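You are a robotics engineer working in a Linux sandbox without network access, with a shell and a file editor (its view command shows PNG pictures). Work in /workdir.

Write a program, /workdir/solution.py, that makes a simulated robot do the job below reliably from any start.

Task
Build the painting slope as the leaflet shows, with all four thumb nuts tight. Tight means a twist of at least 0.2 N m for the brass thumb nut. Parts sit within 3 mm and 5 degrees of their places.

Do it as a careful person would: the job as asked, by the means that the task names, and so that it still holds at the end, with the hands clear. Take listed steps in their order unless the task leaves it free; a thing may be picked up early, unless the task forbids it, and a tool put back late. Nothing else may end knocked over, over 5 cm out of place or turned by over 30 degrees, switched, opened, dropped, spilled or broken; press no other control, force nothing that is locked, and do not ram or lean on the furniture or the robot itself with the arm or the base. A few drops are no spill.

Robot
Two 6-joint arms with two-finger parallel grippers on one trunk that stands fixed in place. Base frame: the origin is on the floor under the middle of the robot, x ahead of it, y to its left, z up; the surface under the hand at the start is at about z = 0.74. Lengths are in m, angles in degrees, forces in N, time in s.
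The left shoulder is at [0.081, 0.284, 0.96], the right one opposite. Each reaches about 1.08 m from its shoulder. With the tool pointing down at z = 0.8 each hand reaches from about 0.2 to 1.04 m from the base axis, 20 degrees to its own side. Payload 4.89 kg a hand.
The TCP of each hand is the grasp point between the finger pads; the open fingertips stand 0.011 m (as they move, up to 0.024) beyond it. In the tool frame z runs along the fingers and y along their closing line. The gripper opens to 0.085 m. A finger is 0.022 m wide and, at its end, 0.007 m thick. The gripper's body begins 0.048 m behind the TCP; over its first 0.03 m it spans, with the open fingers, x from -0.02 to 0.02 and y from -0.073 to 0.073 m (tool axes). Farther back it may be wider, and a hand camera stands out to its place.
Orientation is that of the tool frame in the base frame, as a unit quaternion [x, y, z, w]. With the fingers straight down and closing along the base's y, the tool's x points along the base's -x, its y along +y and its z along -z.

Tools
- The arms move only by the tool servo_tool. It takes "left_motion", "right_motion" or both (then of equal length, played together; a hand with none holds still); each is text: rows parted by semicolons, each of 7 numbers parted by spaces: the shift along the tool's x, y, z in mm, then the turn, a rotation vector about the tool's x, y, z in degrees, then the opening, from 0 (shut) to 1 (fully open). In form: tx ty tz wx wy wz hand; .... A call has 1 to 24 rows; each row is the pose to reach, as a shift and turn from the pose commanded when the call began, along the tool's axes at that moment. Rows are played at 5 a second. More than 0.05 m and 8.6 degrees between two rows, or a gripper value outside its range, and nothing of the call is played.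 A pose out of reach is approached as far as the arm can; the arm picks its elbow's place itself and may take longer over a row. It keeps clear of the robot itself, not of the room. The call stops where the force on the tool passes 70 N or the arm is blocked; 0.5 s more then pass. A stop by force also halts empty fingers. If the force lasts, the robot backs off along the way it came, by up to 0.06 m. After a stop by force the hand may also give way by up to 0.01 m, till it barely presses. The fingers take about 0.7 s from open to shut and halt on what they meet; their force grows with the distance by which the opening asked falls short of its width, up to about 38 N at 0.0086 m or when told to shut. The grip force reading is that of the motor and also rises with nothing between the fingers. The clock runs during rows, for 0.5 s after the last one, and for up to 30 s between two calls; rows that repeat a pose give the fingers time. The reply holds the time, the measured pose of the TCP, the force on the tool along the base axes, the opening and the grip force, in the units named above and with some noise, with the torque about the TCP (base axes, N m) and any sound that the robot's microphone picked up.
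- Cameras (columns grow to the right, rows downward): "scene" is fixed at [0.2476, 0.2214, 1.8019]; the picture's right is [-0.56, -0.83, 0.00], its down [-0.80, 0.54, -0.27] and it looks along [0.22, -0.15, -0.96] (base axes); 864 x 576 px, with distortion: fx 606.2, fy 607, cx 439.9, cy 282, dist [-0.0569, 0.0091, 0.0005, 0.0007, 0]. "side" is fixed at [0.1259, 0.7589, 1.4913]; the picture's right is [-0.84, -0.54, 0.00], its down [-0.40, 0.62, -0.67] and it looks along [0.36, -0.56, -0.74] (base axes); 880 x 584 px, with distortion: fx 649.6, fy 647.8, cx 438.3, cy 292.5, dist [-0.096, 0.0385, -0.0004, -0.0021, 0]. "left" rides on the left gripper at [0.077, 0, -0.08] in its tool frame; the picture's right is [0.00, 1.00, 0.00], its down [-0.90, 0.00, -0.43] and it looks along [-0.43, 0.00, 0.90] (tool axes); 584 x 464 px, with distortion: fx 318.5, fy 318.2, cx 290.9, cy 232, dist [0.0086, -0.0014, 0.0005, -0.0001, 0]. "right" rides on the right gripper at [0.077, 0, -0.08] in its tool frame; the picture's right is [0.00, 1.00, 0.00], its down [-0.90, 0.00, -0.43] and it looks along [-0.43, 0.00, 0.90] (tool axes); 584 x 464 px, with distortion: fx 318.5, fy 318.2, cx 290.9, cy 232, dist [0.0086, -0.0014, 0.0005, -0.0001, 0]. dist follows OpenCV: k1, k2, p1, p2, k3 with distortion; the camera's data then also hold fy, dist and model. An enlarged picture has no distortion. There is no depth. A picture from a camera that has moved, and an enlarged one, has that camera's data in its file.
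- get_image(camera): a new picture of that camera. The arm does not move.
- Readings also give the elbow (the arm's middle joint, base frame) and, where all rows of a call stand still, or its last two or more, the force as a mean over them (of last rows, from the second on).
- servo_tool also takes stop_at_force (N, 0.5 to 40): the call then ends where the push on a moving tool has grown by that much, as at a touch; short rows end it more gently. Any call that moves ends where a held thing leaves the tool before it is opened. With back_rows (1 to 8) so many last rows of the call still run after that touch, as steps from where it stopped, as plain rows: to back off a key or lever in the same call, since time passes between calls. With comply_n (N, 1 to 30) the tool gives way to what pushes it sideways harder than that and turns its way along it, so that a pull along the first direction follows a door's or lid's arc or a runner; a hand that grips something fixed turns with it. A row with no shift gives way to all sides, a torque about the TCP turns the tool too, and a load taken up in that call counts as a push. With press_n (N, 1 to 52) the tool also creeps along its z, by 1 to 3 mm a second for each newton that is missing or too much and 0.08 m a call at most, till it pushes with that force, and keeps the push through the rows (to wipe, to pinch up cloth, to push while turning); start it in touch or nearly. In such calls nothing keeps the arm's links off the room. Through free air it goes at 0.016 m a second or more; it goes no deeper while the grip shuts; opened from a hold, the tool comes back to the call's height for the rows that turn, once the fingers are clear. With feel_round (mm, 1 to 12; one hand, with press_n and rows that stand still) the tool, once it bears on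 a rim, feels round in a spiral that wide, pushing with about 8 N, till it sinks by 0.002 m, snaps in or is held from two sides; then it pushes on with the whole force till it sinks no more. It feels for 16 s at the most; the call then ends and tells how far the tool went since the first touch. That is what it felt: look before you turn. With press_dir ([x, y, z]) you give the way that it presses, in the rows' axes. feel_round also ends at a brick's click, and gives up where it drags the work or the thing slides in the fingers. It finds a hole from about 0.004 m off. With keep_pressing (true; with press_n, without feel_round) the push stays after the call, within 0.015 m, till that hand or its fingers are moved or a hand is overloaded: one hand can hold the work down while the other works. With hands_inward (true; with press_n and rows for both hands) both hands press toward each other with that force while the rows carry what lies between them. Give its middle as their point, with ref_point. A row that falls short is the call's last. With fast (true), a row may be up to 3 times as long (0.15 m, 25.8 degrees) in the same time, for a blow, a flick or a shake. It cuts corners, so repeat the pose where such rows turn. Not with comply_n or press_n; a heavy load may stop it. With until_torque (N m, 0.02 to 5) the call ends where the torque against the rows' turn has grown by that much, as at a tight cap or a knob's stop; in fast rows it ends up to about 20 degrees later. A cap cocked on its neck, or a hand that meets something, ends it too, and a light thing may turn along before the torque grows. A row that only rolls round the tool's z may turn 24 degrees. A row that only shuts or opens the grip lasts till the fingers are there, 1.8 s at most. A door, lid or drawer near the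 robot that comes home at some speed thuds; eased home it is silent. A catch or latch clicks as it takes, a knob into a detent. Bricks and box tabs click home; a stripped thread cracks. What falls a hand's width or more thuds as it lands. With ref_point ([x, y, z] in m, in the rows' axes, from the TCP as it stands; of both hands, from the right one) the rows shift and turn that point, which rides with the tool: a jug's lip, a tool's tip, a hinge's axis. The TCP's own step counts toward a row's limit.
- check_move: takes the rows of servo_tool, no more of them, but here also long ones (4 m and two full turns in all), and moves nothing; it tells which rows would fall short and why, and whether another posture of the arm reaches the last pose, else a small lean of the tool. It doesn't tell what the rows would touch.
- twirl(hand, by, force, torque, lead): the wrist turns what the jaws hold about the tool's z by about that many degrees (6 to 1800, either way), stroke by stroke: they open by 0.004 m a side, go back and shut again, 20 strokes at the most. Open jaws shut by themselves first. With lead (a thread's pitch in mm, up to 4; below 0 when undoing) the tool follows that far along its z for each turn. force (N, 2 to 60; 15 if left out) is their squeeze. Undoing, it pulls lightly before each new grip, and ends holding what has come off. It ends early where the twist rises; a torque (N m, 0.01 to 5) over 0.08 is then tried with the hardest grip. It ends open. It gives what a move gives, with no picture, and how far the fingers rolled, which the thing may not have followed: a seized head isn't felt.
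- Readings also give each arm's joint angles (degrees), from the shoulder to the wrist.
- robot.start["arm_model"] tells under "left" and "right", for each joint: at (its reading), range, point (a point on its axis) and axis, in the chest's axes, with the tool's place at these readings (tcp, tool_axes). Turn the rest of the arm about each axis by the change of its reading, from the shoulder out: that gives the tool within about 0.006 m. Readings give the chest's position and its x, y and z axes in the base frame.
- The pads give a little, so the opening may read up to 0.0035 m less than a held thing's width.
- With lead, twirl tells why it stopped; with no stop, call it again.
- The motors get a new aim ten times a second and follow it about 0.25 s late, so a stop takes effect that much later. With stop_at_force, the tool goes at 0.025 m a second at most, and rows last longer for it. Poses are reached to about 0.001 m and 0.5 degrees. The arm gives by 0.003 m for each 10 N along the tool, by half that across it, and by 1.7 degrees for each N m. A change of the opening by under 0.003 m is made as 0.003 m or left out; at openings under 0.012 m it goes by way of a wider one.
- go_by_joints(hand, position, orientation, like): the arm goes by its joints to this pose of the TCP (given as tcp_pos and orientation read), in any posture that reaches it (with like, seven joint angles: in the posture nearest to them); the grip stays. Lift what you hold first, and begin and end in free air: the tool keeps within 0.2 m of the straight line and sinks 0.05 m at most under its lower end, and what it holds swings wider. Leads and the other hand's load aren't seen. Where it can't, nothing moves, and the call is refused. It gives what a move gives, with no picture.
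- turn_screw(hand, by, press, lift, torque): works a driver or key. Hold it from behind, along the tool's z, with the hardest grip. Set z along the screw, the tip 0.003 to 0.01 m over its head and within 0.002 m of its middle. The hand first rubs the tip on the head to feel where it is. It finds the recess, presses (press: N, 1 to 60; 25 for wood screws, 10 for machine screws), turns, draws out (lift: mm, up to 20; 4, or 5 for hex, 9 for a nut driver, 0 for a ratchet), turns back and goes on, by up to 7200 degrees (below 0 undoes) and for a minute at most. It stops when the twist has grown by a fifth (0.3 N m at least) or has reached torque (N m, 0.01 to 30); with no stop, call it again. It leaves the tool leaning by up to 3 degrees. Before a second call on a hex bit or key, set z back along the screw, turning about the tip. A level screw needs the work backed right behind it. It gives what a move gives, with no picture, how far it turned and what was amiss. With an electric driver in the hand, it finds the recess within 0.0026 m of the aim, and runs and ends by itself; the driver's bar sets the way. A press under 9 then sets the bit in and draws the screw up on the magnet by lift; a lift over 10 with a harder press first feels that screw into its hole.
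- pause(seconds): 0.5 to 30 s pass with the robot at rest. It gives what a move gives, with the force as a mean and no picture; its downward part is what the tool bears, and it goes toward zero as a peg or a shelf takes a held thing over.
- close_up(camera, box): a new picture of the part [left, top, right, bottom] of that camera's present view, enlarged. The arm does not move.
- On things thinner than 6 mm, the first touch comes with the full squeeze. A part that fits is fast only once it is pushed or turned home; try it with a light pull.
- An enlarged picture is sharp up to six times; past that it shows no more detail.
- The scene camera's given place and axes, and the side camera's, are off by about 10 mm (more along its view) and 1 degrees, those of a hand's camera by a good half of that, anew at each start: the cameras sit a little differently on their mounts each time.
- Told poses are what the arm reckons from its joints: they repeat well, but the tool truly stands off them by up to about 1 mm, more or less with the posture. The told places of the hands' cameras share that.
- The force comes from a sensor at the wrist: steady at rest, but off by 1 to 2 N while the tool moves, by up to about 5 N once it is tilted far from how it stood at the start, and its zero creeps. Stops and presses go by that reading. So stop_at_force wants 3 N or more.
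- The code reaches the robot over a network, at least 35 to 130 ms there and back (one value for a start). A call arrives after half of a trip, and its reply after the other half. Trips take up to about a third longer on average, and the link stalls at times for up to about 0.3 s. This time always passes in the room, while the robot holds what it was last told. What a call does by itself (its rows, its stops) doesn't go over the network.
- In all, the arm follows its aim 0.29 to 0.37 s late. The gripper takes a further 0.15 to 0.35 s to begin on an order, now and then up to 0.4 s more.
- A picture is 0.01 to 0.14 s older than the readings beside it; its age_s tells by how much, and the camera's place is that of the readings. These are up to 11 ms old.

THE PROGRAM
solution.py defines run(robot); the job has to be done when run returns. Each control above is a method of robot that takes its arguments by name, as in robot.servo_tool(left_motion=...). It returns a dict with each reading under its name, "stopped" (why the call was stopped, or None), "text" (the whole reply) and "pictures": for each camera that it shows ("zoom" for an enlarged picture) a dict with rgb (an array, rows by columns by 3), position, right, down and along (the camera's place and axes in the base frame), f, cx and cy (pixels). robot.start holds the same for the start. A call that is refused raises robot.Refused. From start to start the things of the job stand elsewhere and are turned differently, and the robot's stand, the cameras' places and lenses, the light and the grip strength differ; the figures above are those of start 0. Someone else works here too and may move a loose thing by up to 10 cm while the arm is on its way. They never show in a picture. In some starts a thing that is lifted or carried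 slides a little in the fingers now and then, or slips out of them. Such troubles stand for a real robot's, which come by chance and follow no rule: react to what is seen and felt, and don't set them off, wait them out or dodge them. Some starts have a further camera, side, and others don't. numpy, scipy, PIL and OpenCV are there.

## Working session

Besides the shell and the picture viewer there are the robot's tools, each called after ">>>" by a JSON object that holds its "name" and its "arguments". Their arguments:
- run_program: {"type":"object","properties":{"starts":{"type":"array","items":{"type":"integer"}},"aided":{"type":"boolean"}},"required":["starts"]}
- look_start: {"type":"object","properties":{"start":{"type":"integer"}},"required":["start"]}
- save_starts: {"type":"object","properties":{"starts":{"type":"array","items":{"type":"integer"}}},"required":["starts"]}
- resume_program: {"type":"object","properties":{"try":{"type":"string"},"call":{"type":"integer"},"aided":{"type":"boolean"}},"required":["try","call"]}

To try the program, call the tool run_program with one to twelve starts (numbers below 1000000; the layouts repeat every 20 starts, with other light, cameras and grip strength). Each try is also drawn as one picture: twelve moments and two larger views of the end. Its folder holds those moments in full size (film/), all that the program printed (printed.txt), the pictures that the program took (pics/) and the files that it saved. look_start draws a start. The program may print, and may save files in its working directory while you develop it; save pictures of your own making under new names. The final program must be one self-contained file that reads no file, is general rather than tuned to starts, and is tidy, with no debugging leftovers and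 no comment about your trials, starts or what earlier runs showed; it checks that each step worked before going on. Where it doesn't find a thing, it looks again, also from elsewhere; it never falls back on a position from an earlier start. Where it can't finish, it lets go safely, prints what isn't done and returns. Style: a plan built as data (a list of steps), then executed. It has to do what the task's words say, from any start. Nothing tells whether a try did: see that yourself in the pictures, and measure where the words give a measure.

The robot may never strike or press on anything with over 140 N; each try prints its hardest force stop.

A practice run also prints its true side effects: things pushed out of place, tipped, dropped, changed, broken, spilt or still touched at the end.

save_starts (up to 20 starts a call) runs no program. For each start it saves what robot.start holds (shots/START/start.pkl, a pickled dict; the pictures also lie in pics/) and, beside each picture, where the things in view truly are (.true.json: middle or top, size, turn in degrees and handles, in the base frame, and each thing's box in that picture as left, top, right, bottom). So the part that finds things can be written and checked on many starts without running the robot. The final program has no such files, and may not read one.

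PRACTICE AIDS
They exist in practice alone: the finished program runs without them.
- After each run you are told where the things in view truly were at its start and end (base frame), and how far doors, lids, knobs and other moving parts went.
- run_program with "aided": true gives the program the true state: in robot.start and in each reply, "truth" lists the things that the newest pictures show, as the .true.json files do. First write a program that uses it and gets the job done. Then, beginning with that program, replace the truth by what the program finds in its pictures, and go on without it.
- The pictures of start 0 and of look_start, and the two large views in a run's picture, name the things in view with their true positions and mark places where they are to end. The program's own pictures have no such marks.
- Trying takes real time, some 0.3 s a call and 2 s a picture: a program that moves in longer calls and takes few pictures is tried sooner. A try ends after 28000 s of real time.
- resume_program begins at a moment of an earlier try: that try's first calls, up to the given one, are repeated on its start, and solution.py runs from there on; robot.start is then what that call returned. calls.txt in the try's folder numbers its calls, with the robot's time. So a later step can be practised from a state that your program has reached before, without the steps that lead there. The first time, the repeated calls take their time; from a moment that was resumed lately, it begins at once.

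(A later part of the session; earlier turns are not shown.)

View /tmp/m4.png

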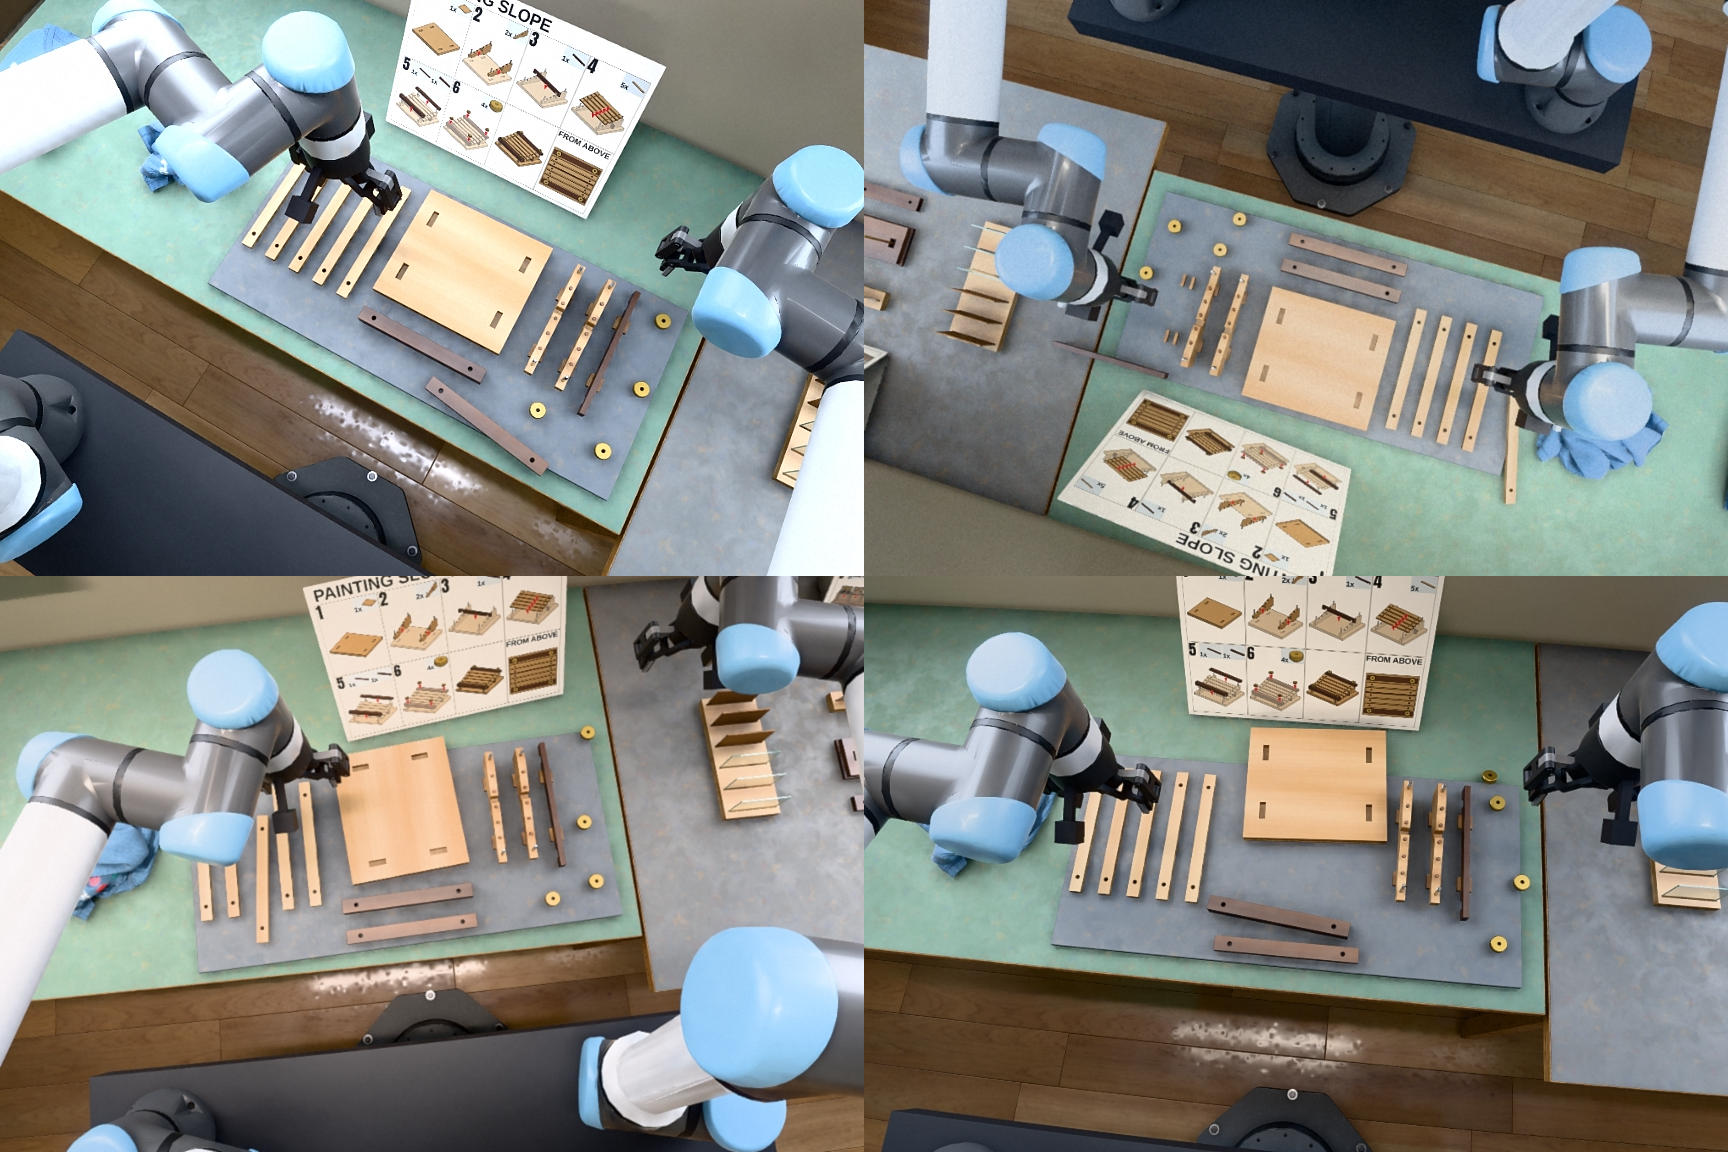

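View /tmp/m8.png

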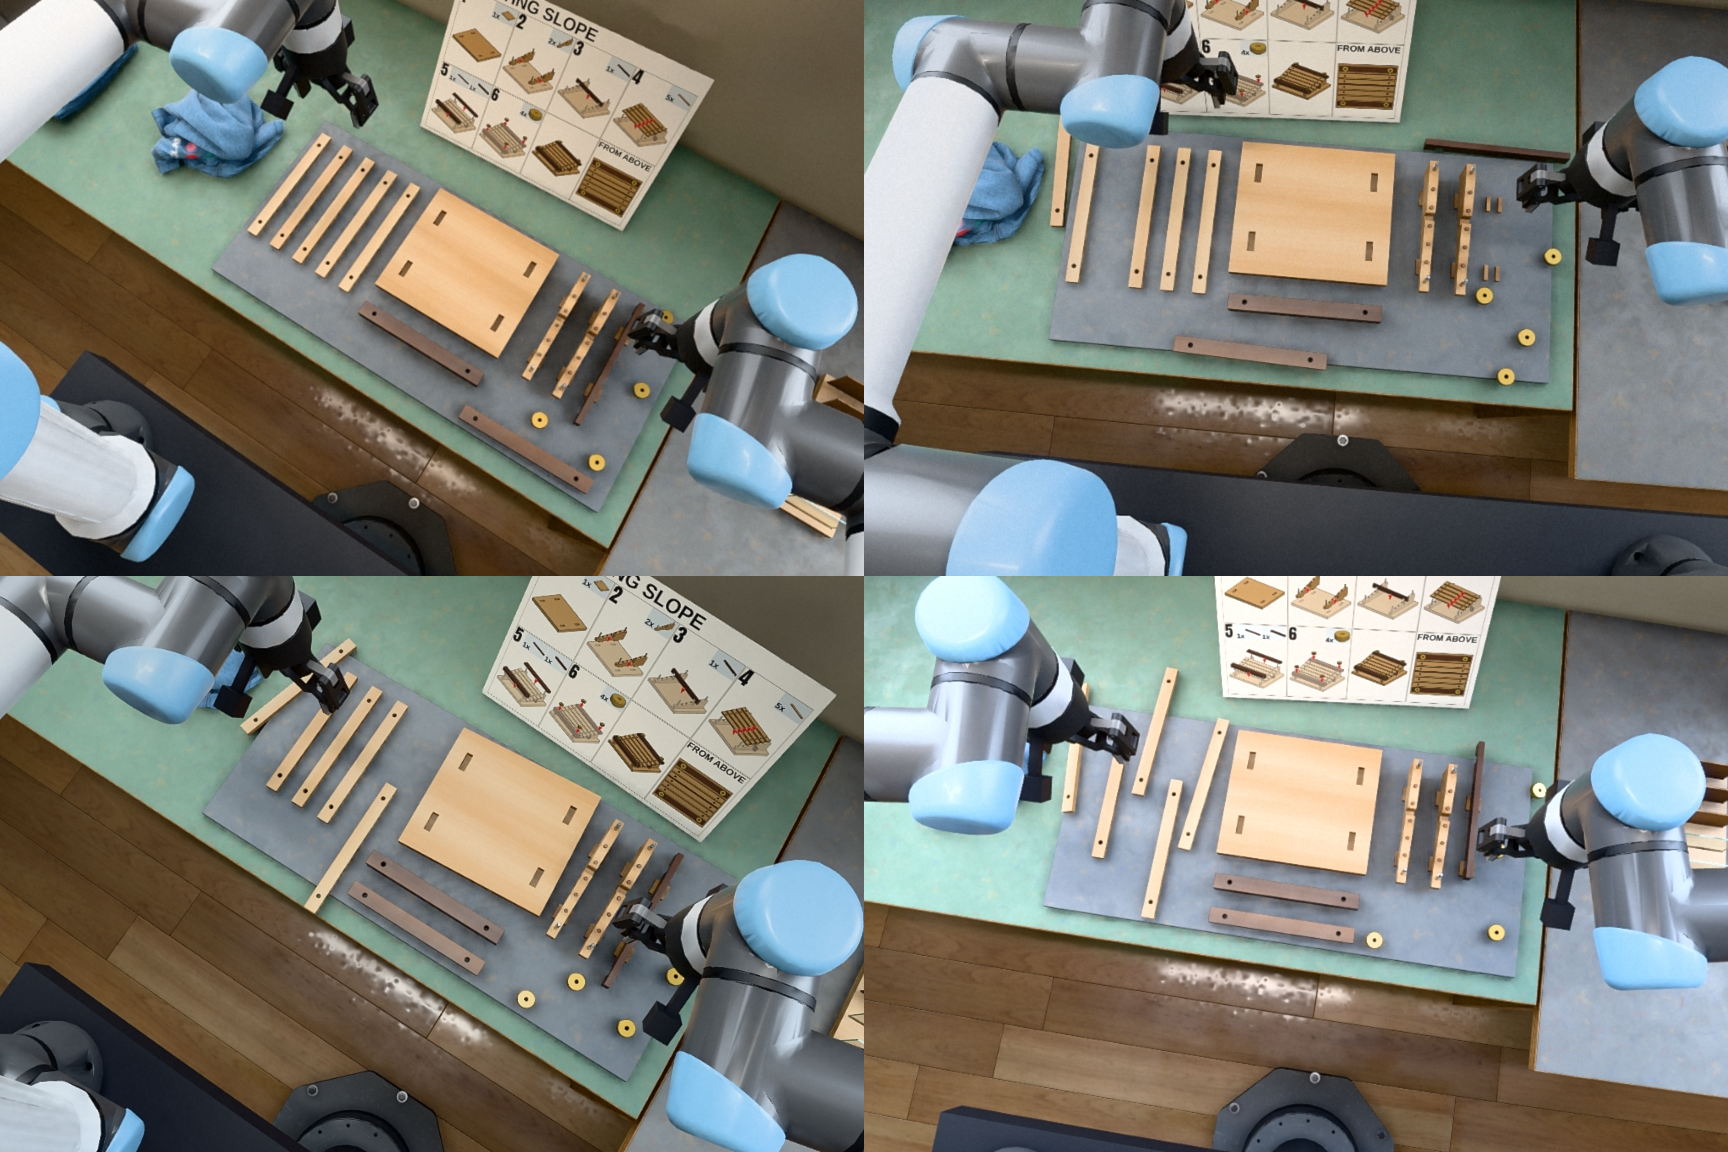

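View /tmp/m12.png

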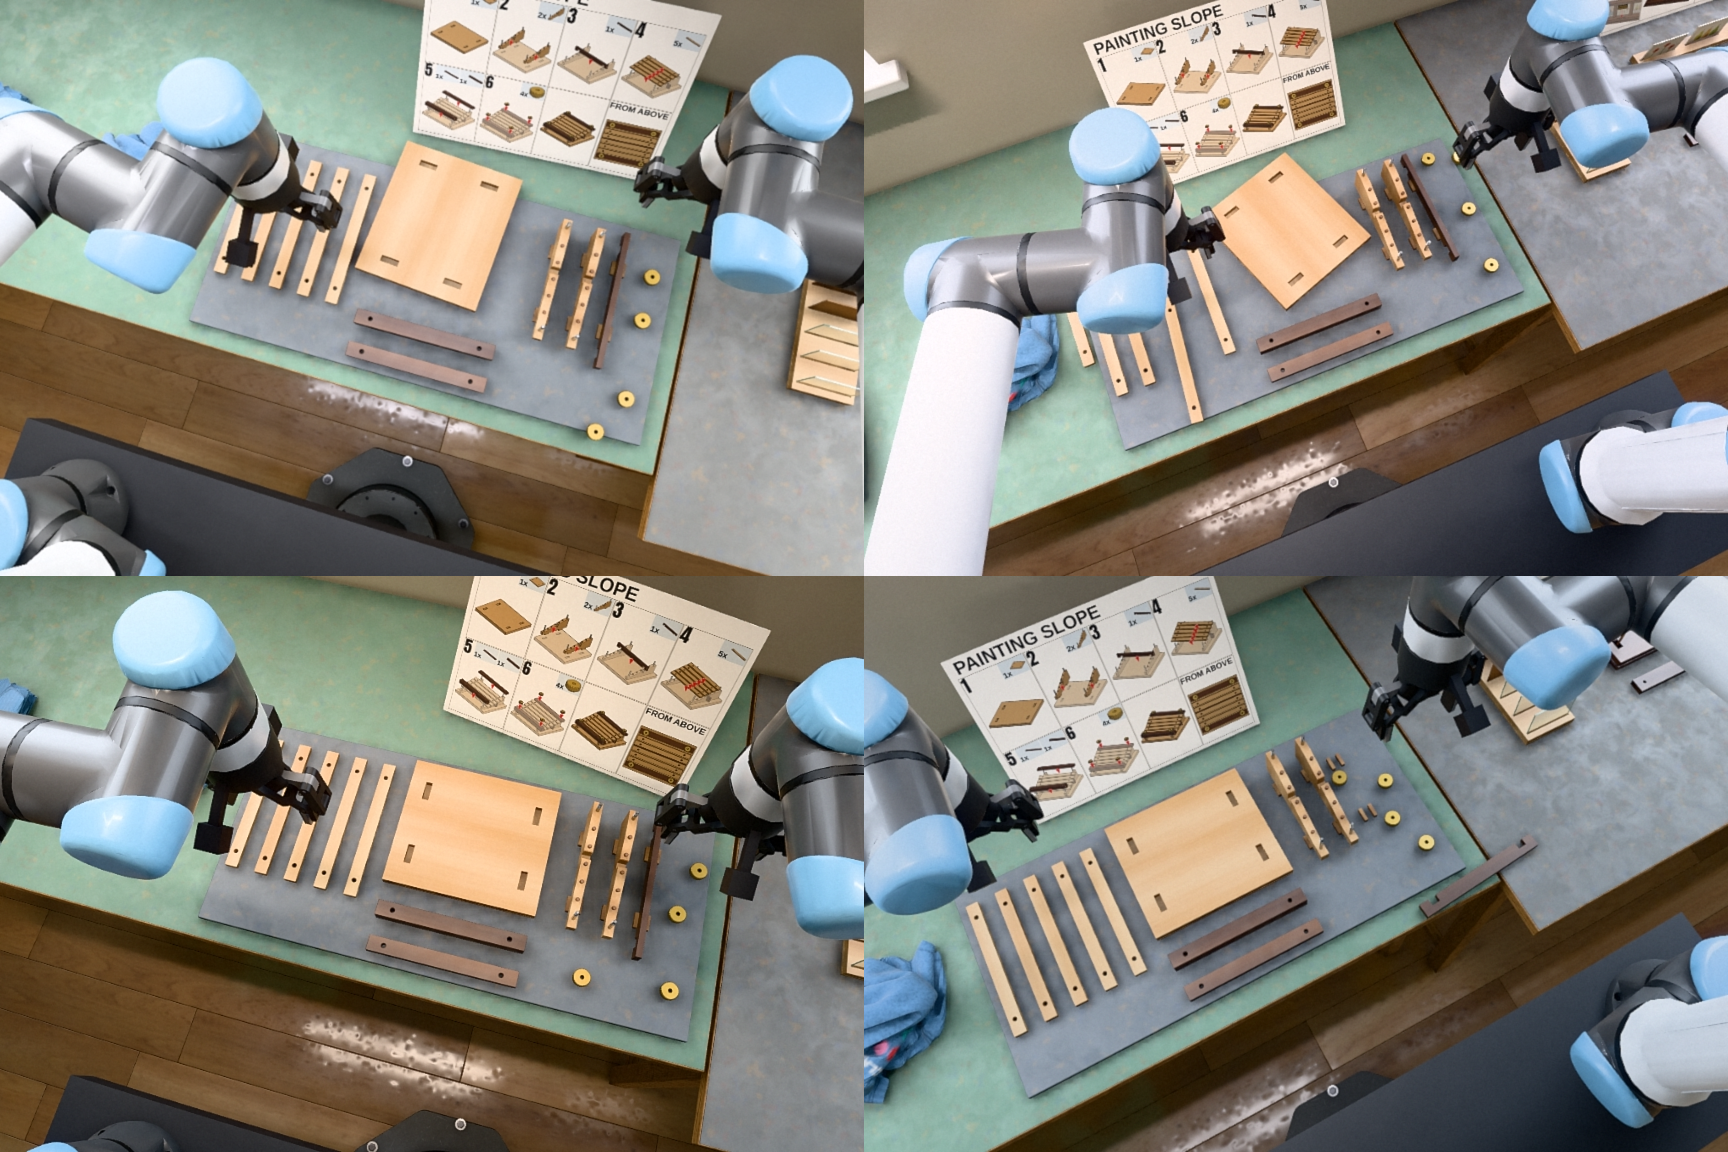

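View /tmp/m16.png

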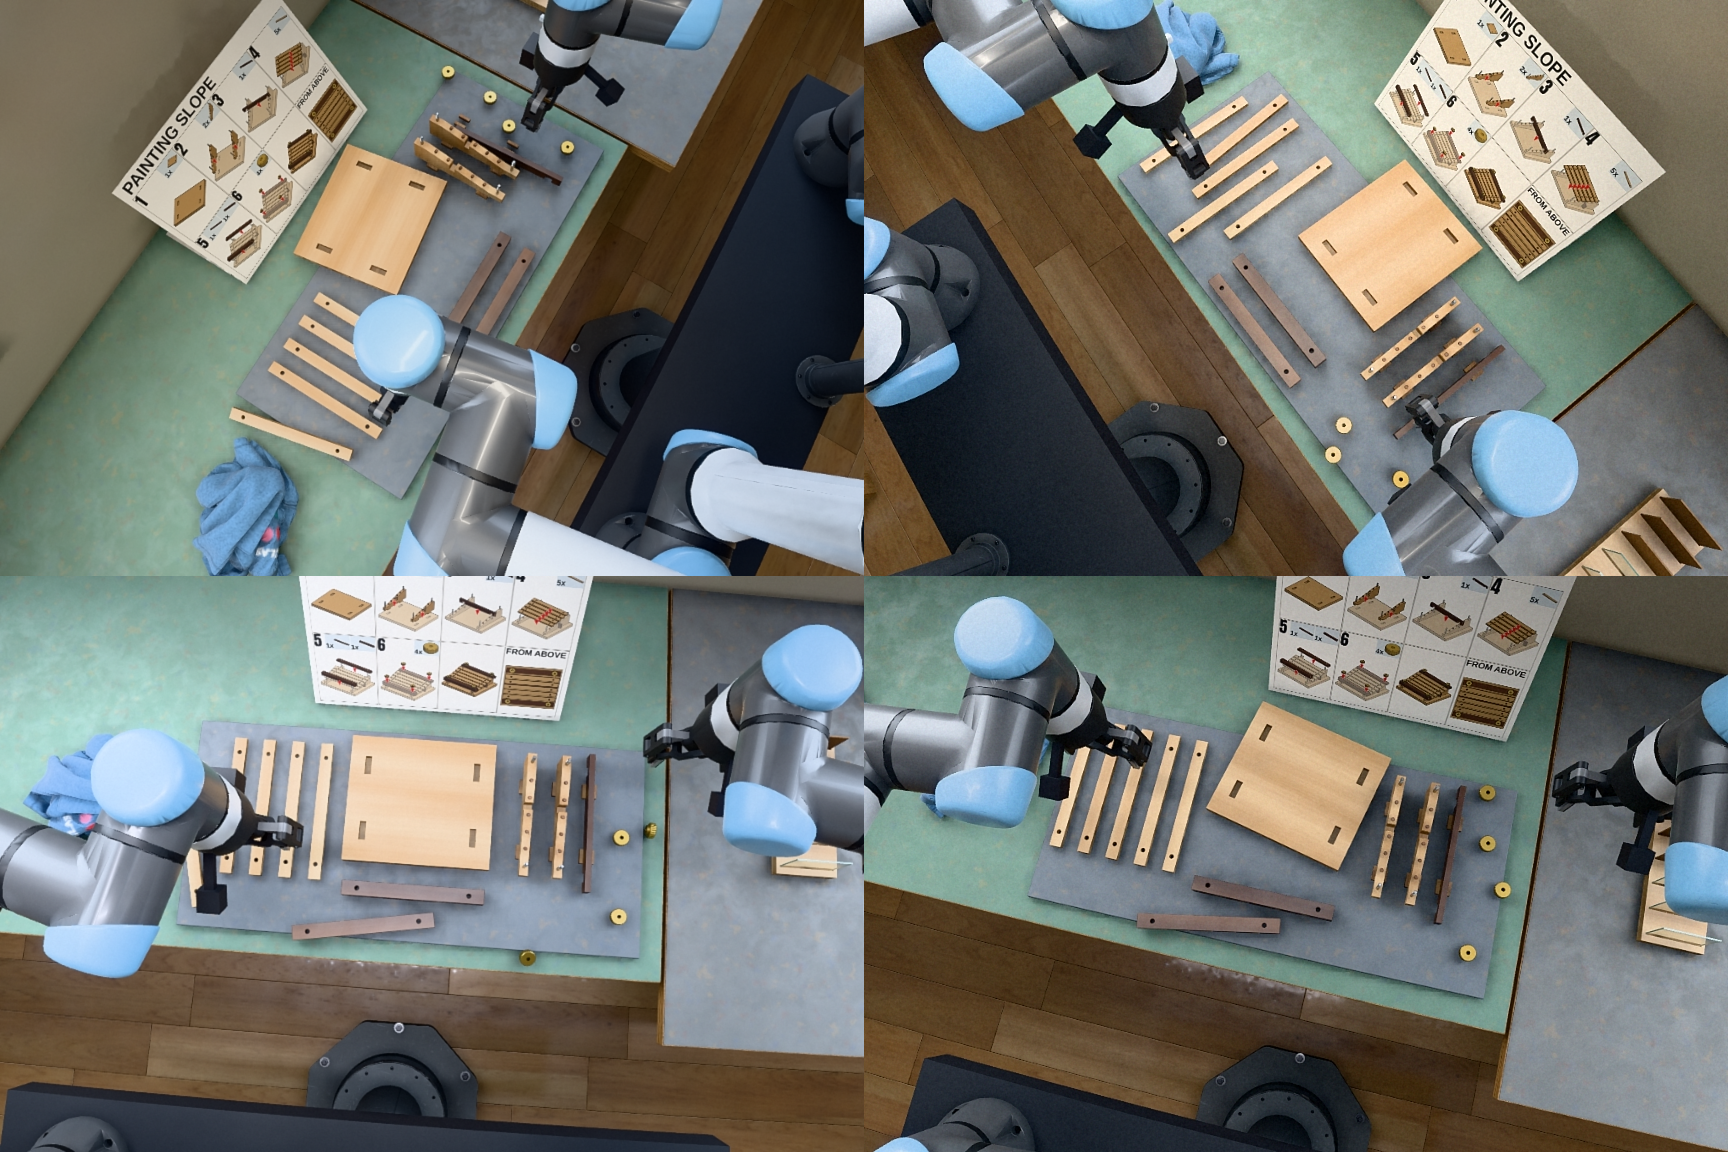

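```bash
cd /workdir && cat > solution.py <<'EOF'
import numpy as np, os, time
from PIL import Image
def run(robot):
    print(os.getcwd(), os.listdir('.'), os.path.exists('/workdir/shots'), os.cpu_count())
    print([m for m in dir(robot) if not m.startswith('_')])
    def cu(cam, box, name):
        r = robot.close_up(camera=cam, box=box)
        p = r['pictures']['zoom']
        print(name, p['rgb'].shape, {k:v for k,v in p.items() if k!='rgb'}, r['text'])
        print(r.get('truth'))
    cu('scene',[200,0,470,240],'leaf')
    cu('scene',[230,70,370,170],'leaf1')
    cu('scene',[330,10,470,110],'leaf2')
    cu('scene',[260,130,400,230],'leaf3')
    cu('scene',[340,70,480,170],'leaf4')
    cu('side',[430,100,600,220],'cheeks')
    cu('right',[280,0,440,230],'cheeks')
    r=robot.get_image(camera='right'); print(r.keys(), r['text'])
    r=robot.servo_tool(right_motion='0 0 10 0 0 0 1'); print(r.keys(), r['text'], r['pictures'].keys())
EOF
```

```text
(no output)
```

>>> {"name": "run_program", "arguments": {"starts": [0], "aided": true}}

```text
start 0: the program ran to its end; ended at 1 s after 9 calls; force stops 0; side effects: none; picture: runs/002_start0/film.png
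truly, at the start (base frame, m): slope base middle [0.565, 0.105, 0.758], turned -90.0 degrees; sloping cheek middle [0.55, -0.07, 0.793], turned -90.0 degrees; sloping cheek middle [0.55, -0.125, 0.793], turned -90.0 degrees; notched tie bar middle [0.55, -0.175, 0.761], turned 0.0 degrees; beech slat middle [0.54, 0.268, 0.753], turned 0.0 degrees; beech slat middle [0.54, 0.317, 0.753], turned 0.0 degrees; beech slat middle [0.54, 0.366, 0.753], turned 0.0 degrees; beech slat middle [0.54, 0.415, 0.753], turned 0.0 degrees; beech slat middle [0.461, 0.486, 0.753], turned 171.0 degrees; thick ledge middle [0.415, 0.105, 0.761], turned -90.0 degrees; thin rail middle [0.322, 0.246, 0.751], turned -92.0 degrees; brass thumb nut middle [0.4, -0.23, 0.756], turned 90.0 degrees; brass thumb nut middle [0.348, -0.138, 0.756], turned -74.0 degrees; brass thumb nut middle [0.53, -0.23, 0.756], turned 90.0 degrees; brass thumb nut middle [0.661, -0.214, 0.756], turned -143.0 degrees; blue painting shirt middle [0.545, 0.65, 0.77], its own corners (two of the hem, then the upper outer ends) [[0.622, 0.629, 0.742], [0.556, 0.679, 0.744], [0.557, 0.736, 0.741], [0.6, 0.561, 0.741]], the middle of its top edge [0.446, 0.675, 0.749], 18% lying open
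truly, at the end (base frame, m): slope base middle [0.565, 0.105, 0.758], turned -90.0 degrees; sloping cheek middle [0.55, -0.07, 0.793], turned -90.0 degrees; sloping cheek middle [0.55, -0.125, 0.793], turned -90.0 degrees; notched tie bar middle [0.55, -0.175, 0.761], turned 0.0 degrees; beech slat middle [0.54, 0.268, 0.753], turned 0.0 degrees; beech slat middle [0.54, 0.317, 0.753], turned 0.0 degrees; beech slat middle [0.54, 0.366, 0.753], turned 0.0 degrees; beech slat middle [0.54, 0.415, 0.753], turned 0.0 degrees; beech slat middle [0.461, 0.486, 0.753], turned 171.0 degrees; thick ledge middle [0.415, 0.105, 0.761], turned -90.0 degrees; thin rail middle [0.322, 0.246, 0.751], turned -92.0 degrees; brass thumb nut middle [0.4, -0.23, 0.756], turned 90.0 degrees; brass thumb nut middle [0.348, -0.138, 0.756], turned -74.0 degrees; brass thumb nut middle [0.53, -0.23, 0.756], turned 90.0 degrees; brass thumb nut middle [0.661, -0.214, 0.756], turned -143.0 degrees; blue painting shirt middle [0.545, 0.65, 0.77], its own corners (two of the hem, then the upper outer ends) [[0.622, 0.629, 0.742], [0.556, 0.679, 0.744], [0.557, 0.736, 0.741], [0.6, 0.561, 0.741]], the middle of its top edge [0.446, 0.675, 0.749], 18% lying open
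thick ledge', 'centre': [0.415, 0.105, 0.761], 'size': [0.23, 0.024, 0.024], 'yaw': -90.0, 'tilt': 0, 'foot_top_z': [0.749, 0.773]}, {'name': 'thin rail', 'centre': [0.322, 0.246, 0.751], 'size': [0.23, 0.024, 0.012], 'yaw': -92.0, 'tilt': 27, 'foot_top_z': [0.74, 0.762]}, {'name': 'brass thumb nut', 'centre': [0.4, -0.23, 0.756], 'size': [0.026, 0.026, 0.014], 'yaw': 90.0, 'tilt': 0, 'foot_top_z': [0.749, 0.763]}, {'name': 'brass thumb nut', 'centre': [0.348, -0.138, 0.756], 'size': [0.026, 0.026, 0.014], 'yaw': -74.0, 'tilt': 0, 'foot_top_z': [0.749, 0.763]}, {'name': 'brass thumb nut', 'centre': [0.53, -0.23, 0.756], 'size': [0.026, 0.026, 0.014], 'yaw': 90.0, 'tilt': 0, 'foot_top_z': [0.749, 0.763]}, {'name': 'brass thumb nut', 'centre': [0.661, -0.214, 0.756], 'size': [0.026, 0.026, 0.014], 'yaw': -143.0, 'tilt': 0, 'foot_top_z': [0.749, 0.763]}, {'name': 'blue painting shirt', 'centre': [0.545, 0.65, 0.77], 'corners': [[0.432, 0.687, 0.746], [0.544, 0.55, 0.749], [0.638, 0.555, 0.755], [0.555, 0.756, 0.753]], 'top_z': 0.828, 'own_corners': [[0.622, 0.629, 0.742], [0.556, 0.679, 0.744], [0.557, 0.736, 0.741], [0.6, 0.561, 0.741]], 'lies_open': 0.18, 'neck': [0.446, 0.675, 0.749]}]
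dict_keys(['stopped', 'text', 'taken', 'truth', 'pictures']) taken
dict_keys(['stopped', 'text', 'time_s', 'left_tcp_pos', 'left_orientation', 'left_ft_force', 'left_torque', 'left_finger_gap', 'left_finger_force', 'left_joint angles', 'left_elbow', 'right_tcp_pos', 'right_orientation', 'right_ft_force', 'right_torque', 'right_finger_gap', 'right_finger_force', 'right_joint angles', 'right_elbow', "right joints allow a turn about the tool's z of", 'chest position', 'chest axes', 'truth', 'pictures']) time_s: 1.4
left_tcp_pos: [0.6187, 0.3721, 1.0533]
left_orientation: [0.001, 1.0, -0.001, 0.001]
left_ft_force: [-0.1, 0.1, 0.2]
left_torque: [-0.01, -0.01, 0.0]
left_finger_gap: 0.0853
left_finger_force: 0.1
left_joint angles: [-9.0, 8.3, 0.0, 94.2, 102.6, 89.9, -9.0]
left_elbow: [0.1219, 0.4227, 1.381]
right_tcp_pos: [0.5738, -0.1879, 1.0662]
right_orientation: [-0.001, 1.0, -0.001, 0.0]
right_ft_force: [0.0, 0.2, 0.9]
right_torque: [-0.02, 0.0, 0.0]
right_finger_gap: 0.0853
right_finger_force: 0.1
right_joint angles: [10.6, 8.5, 0.0, 92.2, 100.6, 90.1, 10.5]
right_elbow: [0.1201, -0.4019, 1.3801]
right joints allow a turn about the tool's z of: [160.0, -180.0]
chest position: [-0.0, 0.0001, 0.9601]
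chest axes: [[1.0, 0.0, 0.0], [0.0, 1.0, 0.0], [0.0, 0.0, 1.0]] dict_keys([])
```

```bash
cd /workdir && ls -R runs | head -60; cut -c1-400 runs/002_start0/printed.txt | head -20; cat runs/002_start0/calls.txt
```

```text
runs:
002_start0

runs/002_start0:
calls.txt
film
film.png
pics
printed.txt
solution.py

runs/002_start0/film:
00_0s.png
01_0s.png
02_0s.png
03_0s.png
04_0s.png
05_0s.png
06_1s.png
07_1s.png
08_1s.png
09_1s.png
10_1s.png
11_1s.png

runs/002_start0/pics:
000_left.json
000_left.png
000_right.json
000_right.png
000_scene.json
000_scene.png
000_side.json
000_side.png
001_zoom.json
001_zoom.png
002_zoom.json
002_zoom.png
003_zoom.json
003_zoom.png
004_zoom.json
004_zoom.png
005_zoom.json
005_zoom.png
006_zoom.json
006_zoom.png
007_zoom.json
007_zoom.png
008_right.json
008_right.png
/workdir/runs/002_start0 ['.link', 'solution.py', 'printed.txt', 'pics'] True 2
['Refused', 'start']
leaf (576, 864, 3) {'position': array([0.2476, 0.2214, 1.8019]), 'right': array([-0.5581, -0.8298,  0.    ]), 'down': array([-0.799 ,  0.5374, -0.2697]), 'along': array([ 0.2238, -0.1505, -0.9629]), 'f': 1419.4, 'cx': 683.6, 'cy': 674.2, 'age_s': 0.097} 2.34 times; it has an f, cx and cy of its own
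[{'name': 'slope base', 'centre': [0.565, 0.105, 0.758], 'size': [0.24, 0.21, 0.018], 'yaw': -90.0, 'tilt': 0, 'foot_top_z': [0.749, 0.767]}, {'name': 'sloping cheek', 'centre': [0.55, -0.07, 0.793], 'size': [0.014, 0.192, 0.088], 'yaw': -90.0, 'tilt': 0, 'foot_top_z': [0.749, 0.837]}, {'name': 'sloping cheek', 'centre': [0.55, -0.125, 0.793], 'size': [0.014, 0.192, 0.088], 'yaw': -90.0, 'tilt': 0
leaf1 (576, 864, 3) {'position': array([0.2476, 0.2214, 1.8019]), 'right': array([-0.5581, -0.8298,  0.    ]), 'down': array([-0.799 ,  0.5374, -0.2697]), 'along': array([ 0.2238, -0.1505, -0.9629]), 'f': 3399.0, 'cx': 1225.8, 'cy': 1204.9, 'age_s': 0.123} 5.61 times; it has an f, cx and cy of its own
[{'name': 'slope base', 'centre': [0.565, 0.105, 0.758], 'size': [0.24, 0.21, 0.018], 'yaw': -90.0, 'tilt': 0, 'foot_top_z': [0.749, 0.767]}, {'name': 'sloping cheek', 'centre': [0.55, -0.07, 0.793], 'size': [0.014, 0.192, 0.088], 'yaw': -90.0, 'tilt': 0, 'foot_top_z': [0.749, 0.837]}, {'name': 'sloping cheek', 'centre': [0.55, -0.125, 0.793], 'size': [0.014, 0.192, 0.088], 'yaw': -90.0, 'tilt': 0
leaf2 (576, 864, 3) {'position': array([0.2476, 0.2214, 1.8019]), 'right': array([-0.5581, -0.8298,  0.    ]), 'down': array([-0.799 ,  0.5374, -0.2697]), 'along': array([ 0.2238, -0.1505, -0.9629]), 'f': 3393.3, 'cx': 659.1, 'cy': 1542.3, 'age_s': 0.117} 5.60 times; it has an f, cx and cy of its own
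[{'name': 'slope base', 'centre': [0.565, 0.105, 0.758], 'size': [0.24, 0.21, 0.018], 'yaw': -90.0, 'tilt': 0, 'foot_top_z': [0.749, 0.767]}, {'name': 'sloping cheek', 'centre': [0.55, -0.07, 0.793], 'size': [0.014, 0.192, 0.088], 'yaw': -90.0, 'tilt': 0, 'foot_top_z': [0.749, 0.837]}, {'name': 'sloping cheek', 'centre': [0.55, -0.125, 0.793], 'size': [0.014, 0.192, 0.088], 'yaw': -90.0, 'tilt': 0
leaf3 (576, 864, 3) {'position': array([0.2476, 0.2214, 1.8019]), 'right': array([-0.5581, -0.8298,  0.    ]), 'down': array([-0.799 ,  0.5374, -0.2697]), 'along': array([ 0.2238, -0.1505, -0.9629]), 'f': 3447.9, 'cx': 1062.1, 'cy': 871.5, 'age_s': 0.11} 5.69 times; it has an f, cx and cy of its own
[{'name': 'slope base', 'centre': [0.565, 0.105, 0.758], 'size': [0.24, 0.21, 0.018], 'yaw': -90.0, 'tilt': 0, 'foot_top_z': [0.749, 0.767]}, {'name': 'sloping cheek', 'centre': [0.55, -0.07, 0.793], 'size': [0.014, 0.192, 0.088], 'yaw': -90.0, 'tilt': 0, 'foot_top_z': [0.749, 0.837]}, {'name': 'sloping cheek', 'centre': [0.55, -0.125, 0.793], 'size': [0.014, 0.192, 0.088], 'yaw': -90.0, 'tilt': 0
leaf4 (576, 864, 3) {'position': array([0.2476, 0.2214, 1.8019]), 'right': array([-0.5581, -0.8298,  0.    ]), 'down': array([-0.799 ,  0.5374, -0.2697]), 'along': array([ 0.2238, -0.1505, -0.9629]), 'f': 3436.2, 'cx': 603.3, 'cy': 1211.3, 'age_s': 0.103} 5.67 times; it has an f, cx and cy of its own
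[{'name': 'slope base', 'centre': [0.565, 0.105, 0.758], 'size': [0.24, 0.21, 0.018], 'yaw': -90.0, 'tilt': 0, 'foot_top_z': [0.749, 0.767]}, {'name': 'sloping cheek', 'centre': [0.55, -0.07, 0.793], 'size': [0.014, 0.192, 0.088], 'yaw': -90.0, 'tilt': 0, 'foot_top_z': [0.749, 0.837]}, {'name': 'sloping cheek', 'centre': [0.55, -0.125, 0.793], 'size': [0.014, 0.192, 0.088], 'yaw': -90.0, 'tilt': 0
cheeks (580, 880, 3) {'position': array([0.1259, 0.7589, 1.4913]), 'right': array([-0.8403, -0.542 ,  0.    ]), 'down': array([-0.4027,  0.6242, -0.6695]), 'along': array([ 0.3629, -0.5626, -0.7428]), 'f': 3060.9, 'cx': 72.4, 'cy': 922.9, 'age_s': 0.11} 4.71 times; it has an f, cx and cy of its own
[{'name': 'slope base', 'centre': [0.565, 0.105, 0.758], 'size': [0.24, 0.21, 0.018], 'yaw': -90.0, 'tilt': 0, 'foot_top_z': [0.749, 0.767]}, {'name': 'sloping cheek', 'centre': [0.55, -0.07, 0.793], 'size': [0.014, 0.192, 0.088], 'yaw': -90.0, 'tilt': 0, 'foot_top_z': [0.749, 0.837]}, {'name': 'sloping cheek', 'centre': [0.55, -0.125, 0.793], 'size': [0.014, 0.192, 0.088], 'yaw': -90.0, 'tilt': 0
cheeks (462, 584, 3) {'position': array([ 0.4965, -0.1872,  1.1567]), 'right': array([-0.0022,  1.    , -0.002 ]), 'down': array([0.9016, 0.0028, 0.4326]), 'along': array([ 4.326e-01, -8.000e-04, -9.016e-01]), 'f': 641.3, 'cx': 153.0, 'cy': 466.1, 'age_s': 0.119} 2.01 times; it has an f, cx and cy of its own
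[{'name': 'slope base', 'centre': [0.565, 0.105, 0.758], 'size': [0.24, 0.21, 0.018], 'yaw': -90.0, 'tilt': 0, 'foot_top_z': [0.749, 0.767]}, {'name': 'sloping cheek', 'centre': [0.55, -0.07, 0.793], 'size': [0.014, 0.192, 0.088], 'yaw': -90.0, 'tilt': 0, 'foot_top_z': [0.749, 0.837]}, {'name': 'sloping cheek', 'centre': [0.55, -0.125, 0.793], 'size': [0.014, 0.192, 0.088], 'yaw': -90.0, 'tilt': 0
dict_keys(['stopped', 'text', 'taken', 'truth', 'pictures']) taken
dict_keys(['stopped', 'text', 'time_s', 'left_tcp_pos', 'left_orientation', 'left_ft_force', 'left_torque', 'left_finger_gap', 'left_finger_force', 'left_joint angles', 'left_elbow', 'right_tcp_pos', 'right_orientation', 'right_ft_force', 'right_torque', 'right_finger_gap', 'right_finger_force', 'right_joint angles', 'right_elbow', "right joints allow a turn about the tool's z of", 'chest position
left_tcp_pos: [0.6187, 0.3721, 1.0533]
left_orientation: [0.001, 1.0, -0.001, 0.001]
1 0.1 s close_up
2 0.1 s close_up
3 0.2 s close_up
4 0.3 s close_up
5 0.3 s close_up
6 0.4 s close_up
7 0.4 s close_up
8 0.5 s get_image
9 1.4 s servo_tool
```

```bash
cd /workdir && cat > /tmp/mont.py <<'EOF'
import sys
from PIL import Image
out=sys.argv[1]; cols=int(sys.argv[2]); scale=float(sys.argv[3]); fs=sys.argv[4:]
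ims=[Image.open(f).convert('RGB') for f in fs]
w=int(max(i.width for i in ims)*scale); h=int(max(i.height for i in ims)*scale)
rows=(len(ims)+cols-1)//cols
W=Image.new('RGB',(w*cols,h*rows))
from PIL import ImageDraw
for k,i in enumerate(ims):
    j=i.resize((int(i.width*scale),int(i.height*scale)),Image.LANCZOS)
    ImageDraw.Draw(j).text((3,3),fs[k].split('/')[-1],fill=(255,0,255))
    W.paste(j,((k%cols)*w,(k//cols)*h))
W.save(out)
EOF
mkdir -p dev; cp /tmp/mont.py dev/; python3 dev/mont.py /tmp/a.png 2 1 runs/002_start0/pics/00[2345]_zoom.png; python3 dev/mont.py /tmp/b.png 2 1 runs/002_start0/pics/00[67]_zoom.png
```

```text
(no output)
```

View /tmp/a.png

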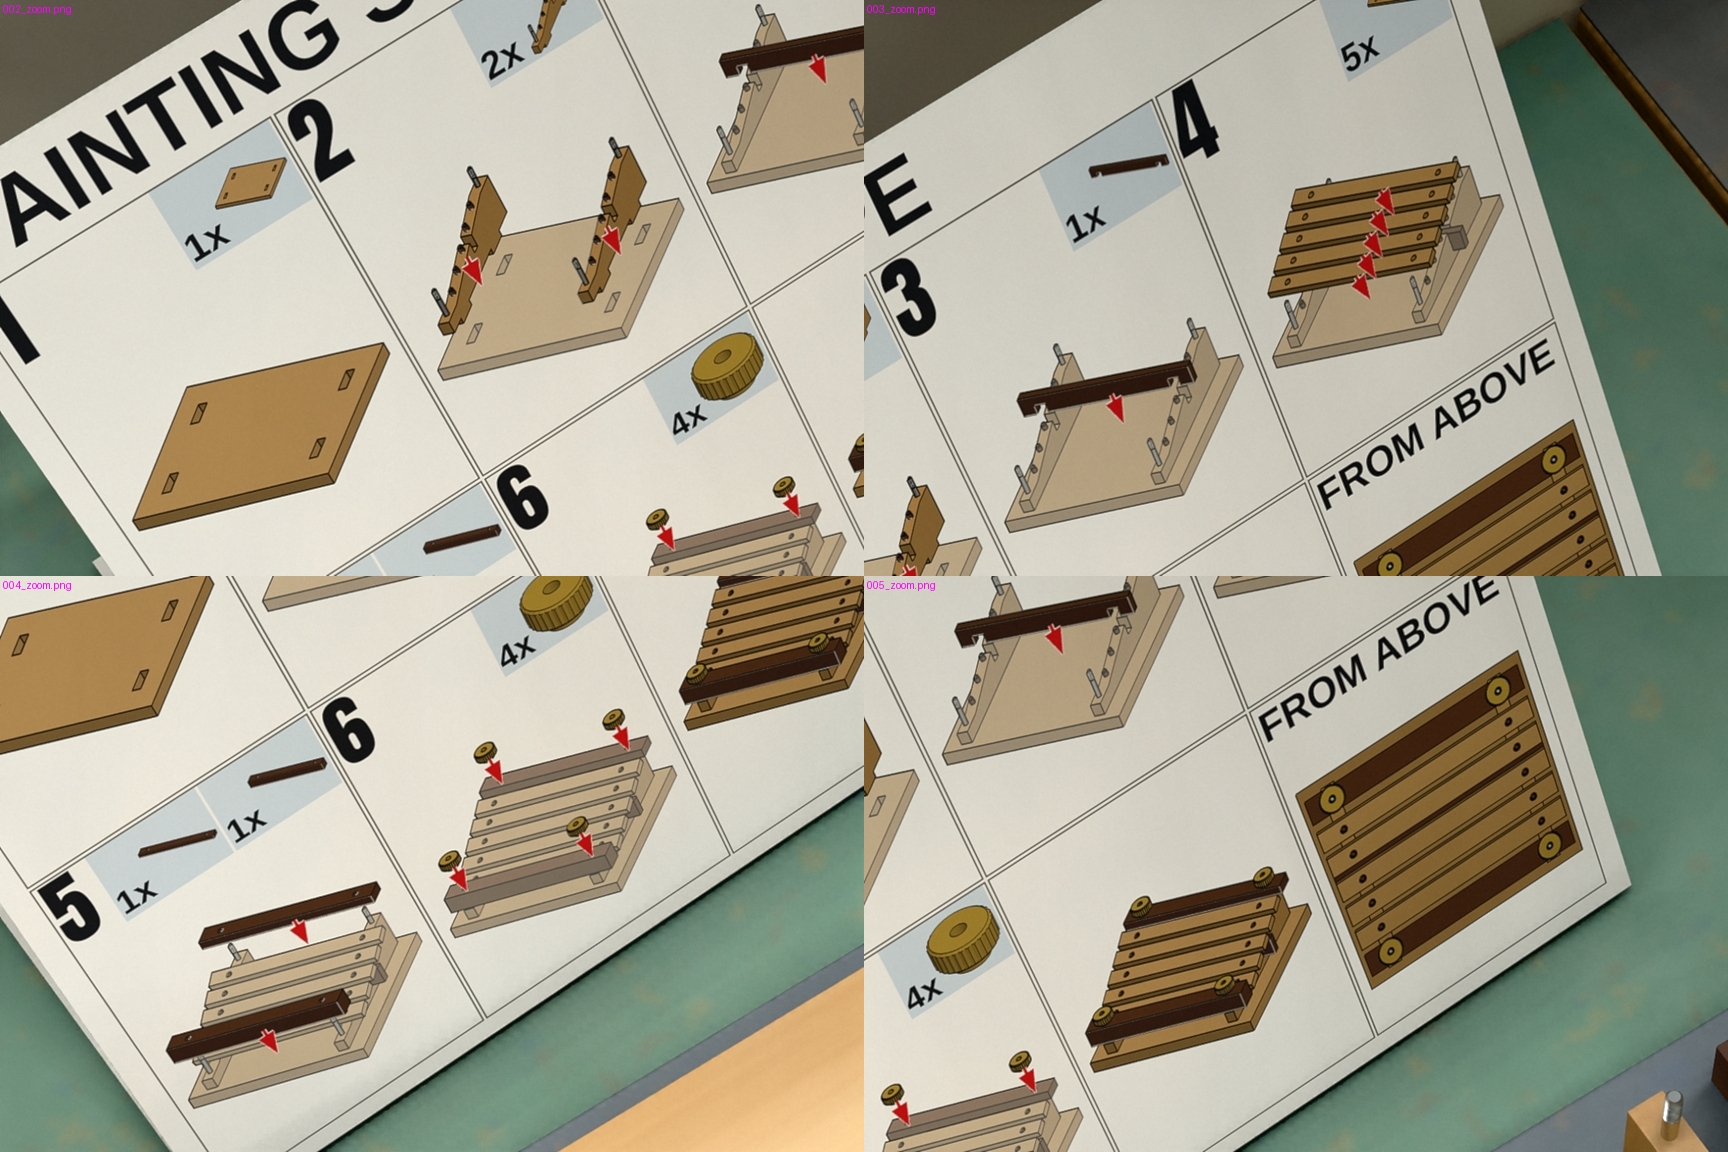

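View /tmp/b.png

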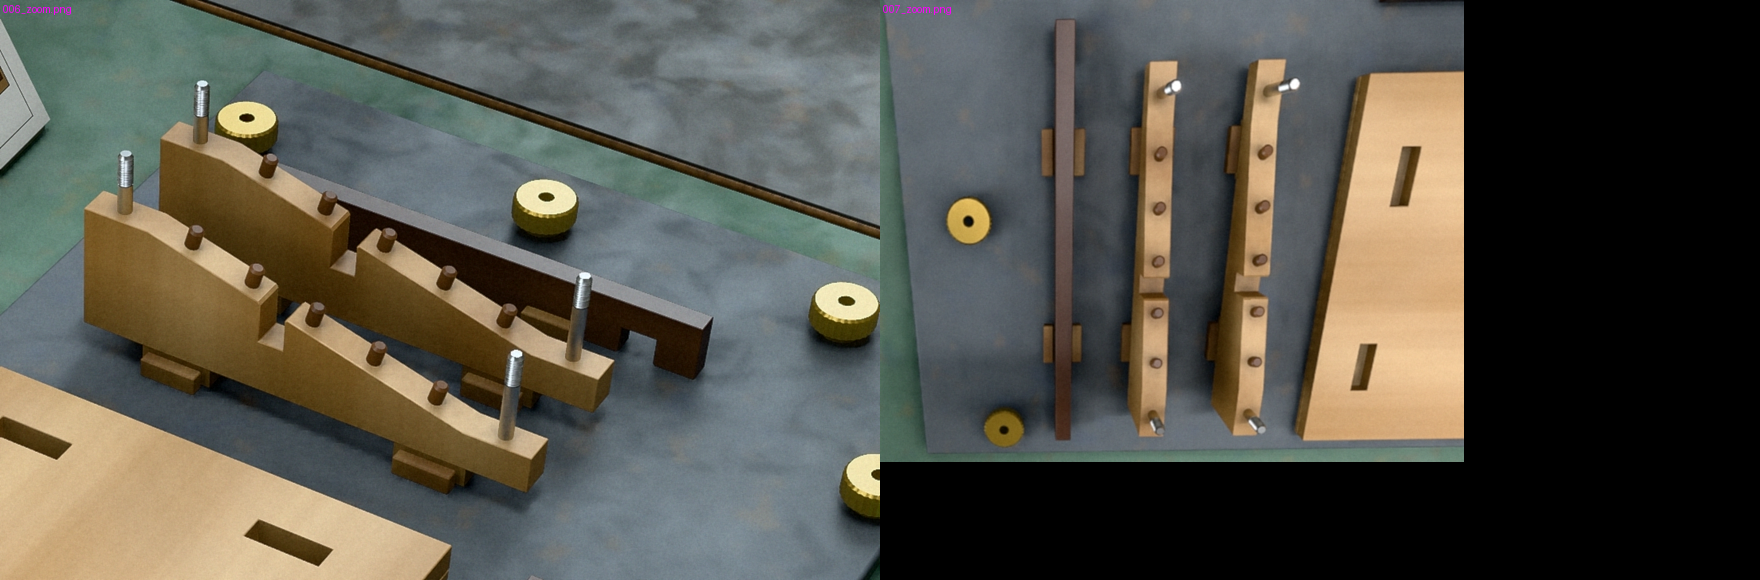

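```bash
cd /workdir && cat > dev/x0.py <<'EOF'
import numpy as np, pickle, time
from scipy.spatial.transform import Rotation as Rot
def pose(R=None,p=(0,0,0)):
    T=np.eye(4); T[:3,3]=p
    if R is not None: T[:3,:3]=R
    return T
def rot(axis,deg): return Rot.from_euler(axis,deg,degrees=True).as_matrix()
DOWN=np.diag([-1.,1,-1])
class Arm:
    def __init__(s,robot,side,log):
        s.robot=robot; s.side=side; s.open=1.0; s.read(robot.start); s.log=log
    def read(s,r):
        s.r=r
        s.T=pose(Rot.from_quat(r[s.side+'_orientation']).as_matrix(),np.array(r[s.side+'_tcp_pos'])*1000)
        s.gap=r[s.side+'_finger_gap']*1000
    def rows(s,rows,**kw):
        t=time.time()
        r=s.robot.servo_tool(**{s.side+'_motion':'; '.join(' '.join('%.3f'%v for v in row) for row in rows)},**kw)
        s.read(r)
        if r['stopped']: print('STOP',r['stopped'])
        s.dt=time.time()-t
        return r
    def move(s,T,step=45,turn=8,hold=1,**kw):
        for it in range(5):
            D=np.linalg.inv(s.T)@T
            w=Rot.from_matrix(D[:3,:3]).as_rotvec(degrees=True)
            n=int(max(1,np.ceil(np.linalg.norm(D[:3,3])/step),np.ceil(np.linalg.norm(w)/turn)))
            m=min(n,24-hold)
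            rows=[[*(D[:3,3]*k/n),*(w*k/n),s.open] for k in range(1,m+1)]
            r=s.rows(rows+[rows[-1]]*hold,**kw)
            if m==n or r['stopped']: break
        E=np.linalg.inv(T)@s.T
        print('move',s.side,np.round(T[:3,3],1),'err',np.round(E[:3,3],2),np.round(Rot.from_matrix(E[:3,:3]).as_rotvec(degrees=True),2),'F',r[s.side+'_ft_force'],'dt %.1f'%s.dt)
        return r
    def grip(s,o):
        s.open=o; r=s.rows([[0,0,0,0,0,0,o]]*2); print('grip',o,s.gap,r[s.side+'_finger_force']); return r
    def shot(s,name,box=None,cam=None):
        t=time.time()
        cam=cam or s.side
        if box is None: p=s.robot.get_image(camera=cam)['pictures'][cam]
        else: p=s.robot.close_up(camera=cam,box=box)['pictures']['zoom']
        p=dict(p); p.update(name=name,cam=cam,tool=s.T.copy(),gap=s.gap,box=box)
        s.log.append(p); print('shot',name,'%.1f'%(time.time()-t))
        return p
CAM_R=np.array([[0,1,0],[-0.9018,0,-0.4321],[-0.4321,0,0.9018]]).T
def look_pose(at,dist,yaw,pitch):
    R=rot('z',yaw)@rot('y',pitch)@DOWN
    along=R@CAM_R[:,2]
    c=np.array(at)-along*dist
    return pose(R,c-R@np.array([77.3,0,-80.2]))
EOF
cat > solution.py <<'EOF'
import sys; sys.path.insert(0,'/workdir/dev')
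from x0 import *
def run(robot):
    log=[]
    L=Arm(robot,'left',log); R=Arm(robot,'right',log)
    L.move(pose(DOWN,(500,520,1080)))
    # base views
    for k,(d,y,p) in enumerate([(260,0,0),(260,60,0),(260,-60,0),(260,0,25),(330,90,10),(330,-90,10),(400,0,15)]):
        R.move(look_pose((565,105,767),d,y,p)); R.shot('base%d'%k)
    R.move(look_pose((565,105,767),230,0,10))
    for o in (1,0.75,0.5,0.25,0.0):
        R.grip(o); R.shot('fing%.2f'%o); R.shot('fingz%.2f'%o,[100,200,484,464])
    R.grip(1)
    R.move(look_pose((550,-100,790),300,0,10))
    for k,(d,y,p) in enumerate([(230,0,15),(230,-90,-25),(230,-45,-10),(230,90,-25)]):
        R.move(look_pose((550,-100,790),300,y,0))
        R.move(look_pose((550,-100,790),d,y,p)); R.shot('cheek%d'%k)
        for j,b in enumerate([[100,80,292,232],[292,80,484,232],[100,200,292,352],[292,200,484,352]]): R.shot('cheek%d_%d'%(k,j),b)
    pickle.dump(log,open('log.pkl','wb'))
    print(R.r['text'])
EOF
```

```text
(no output)
```

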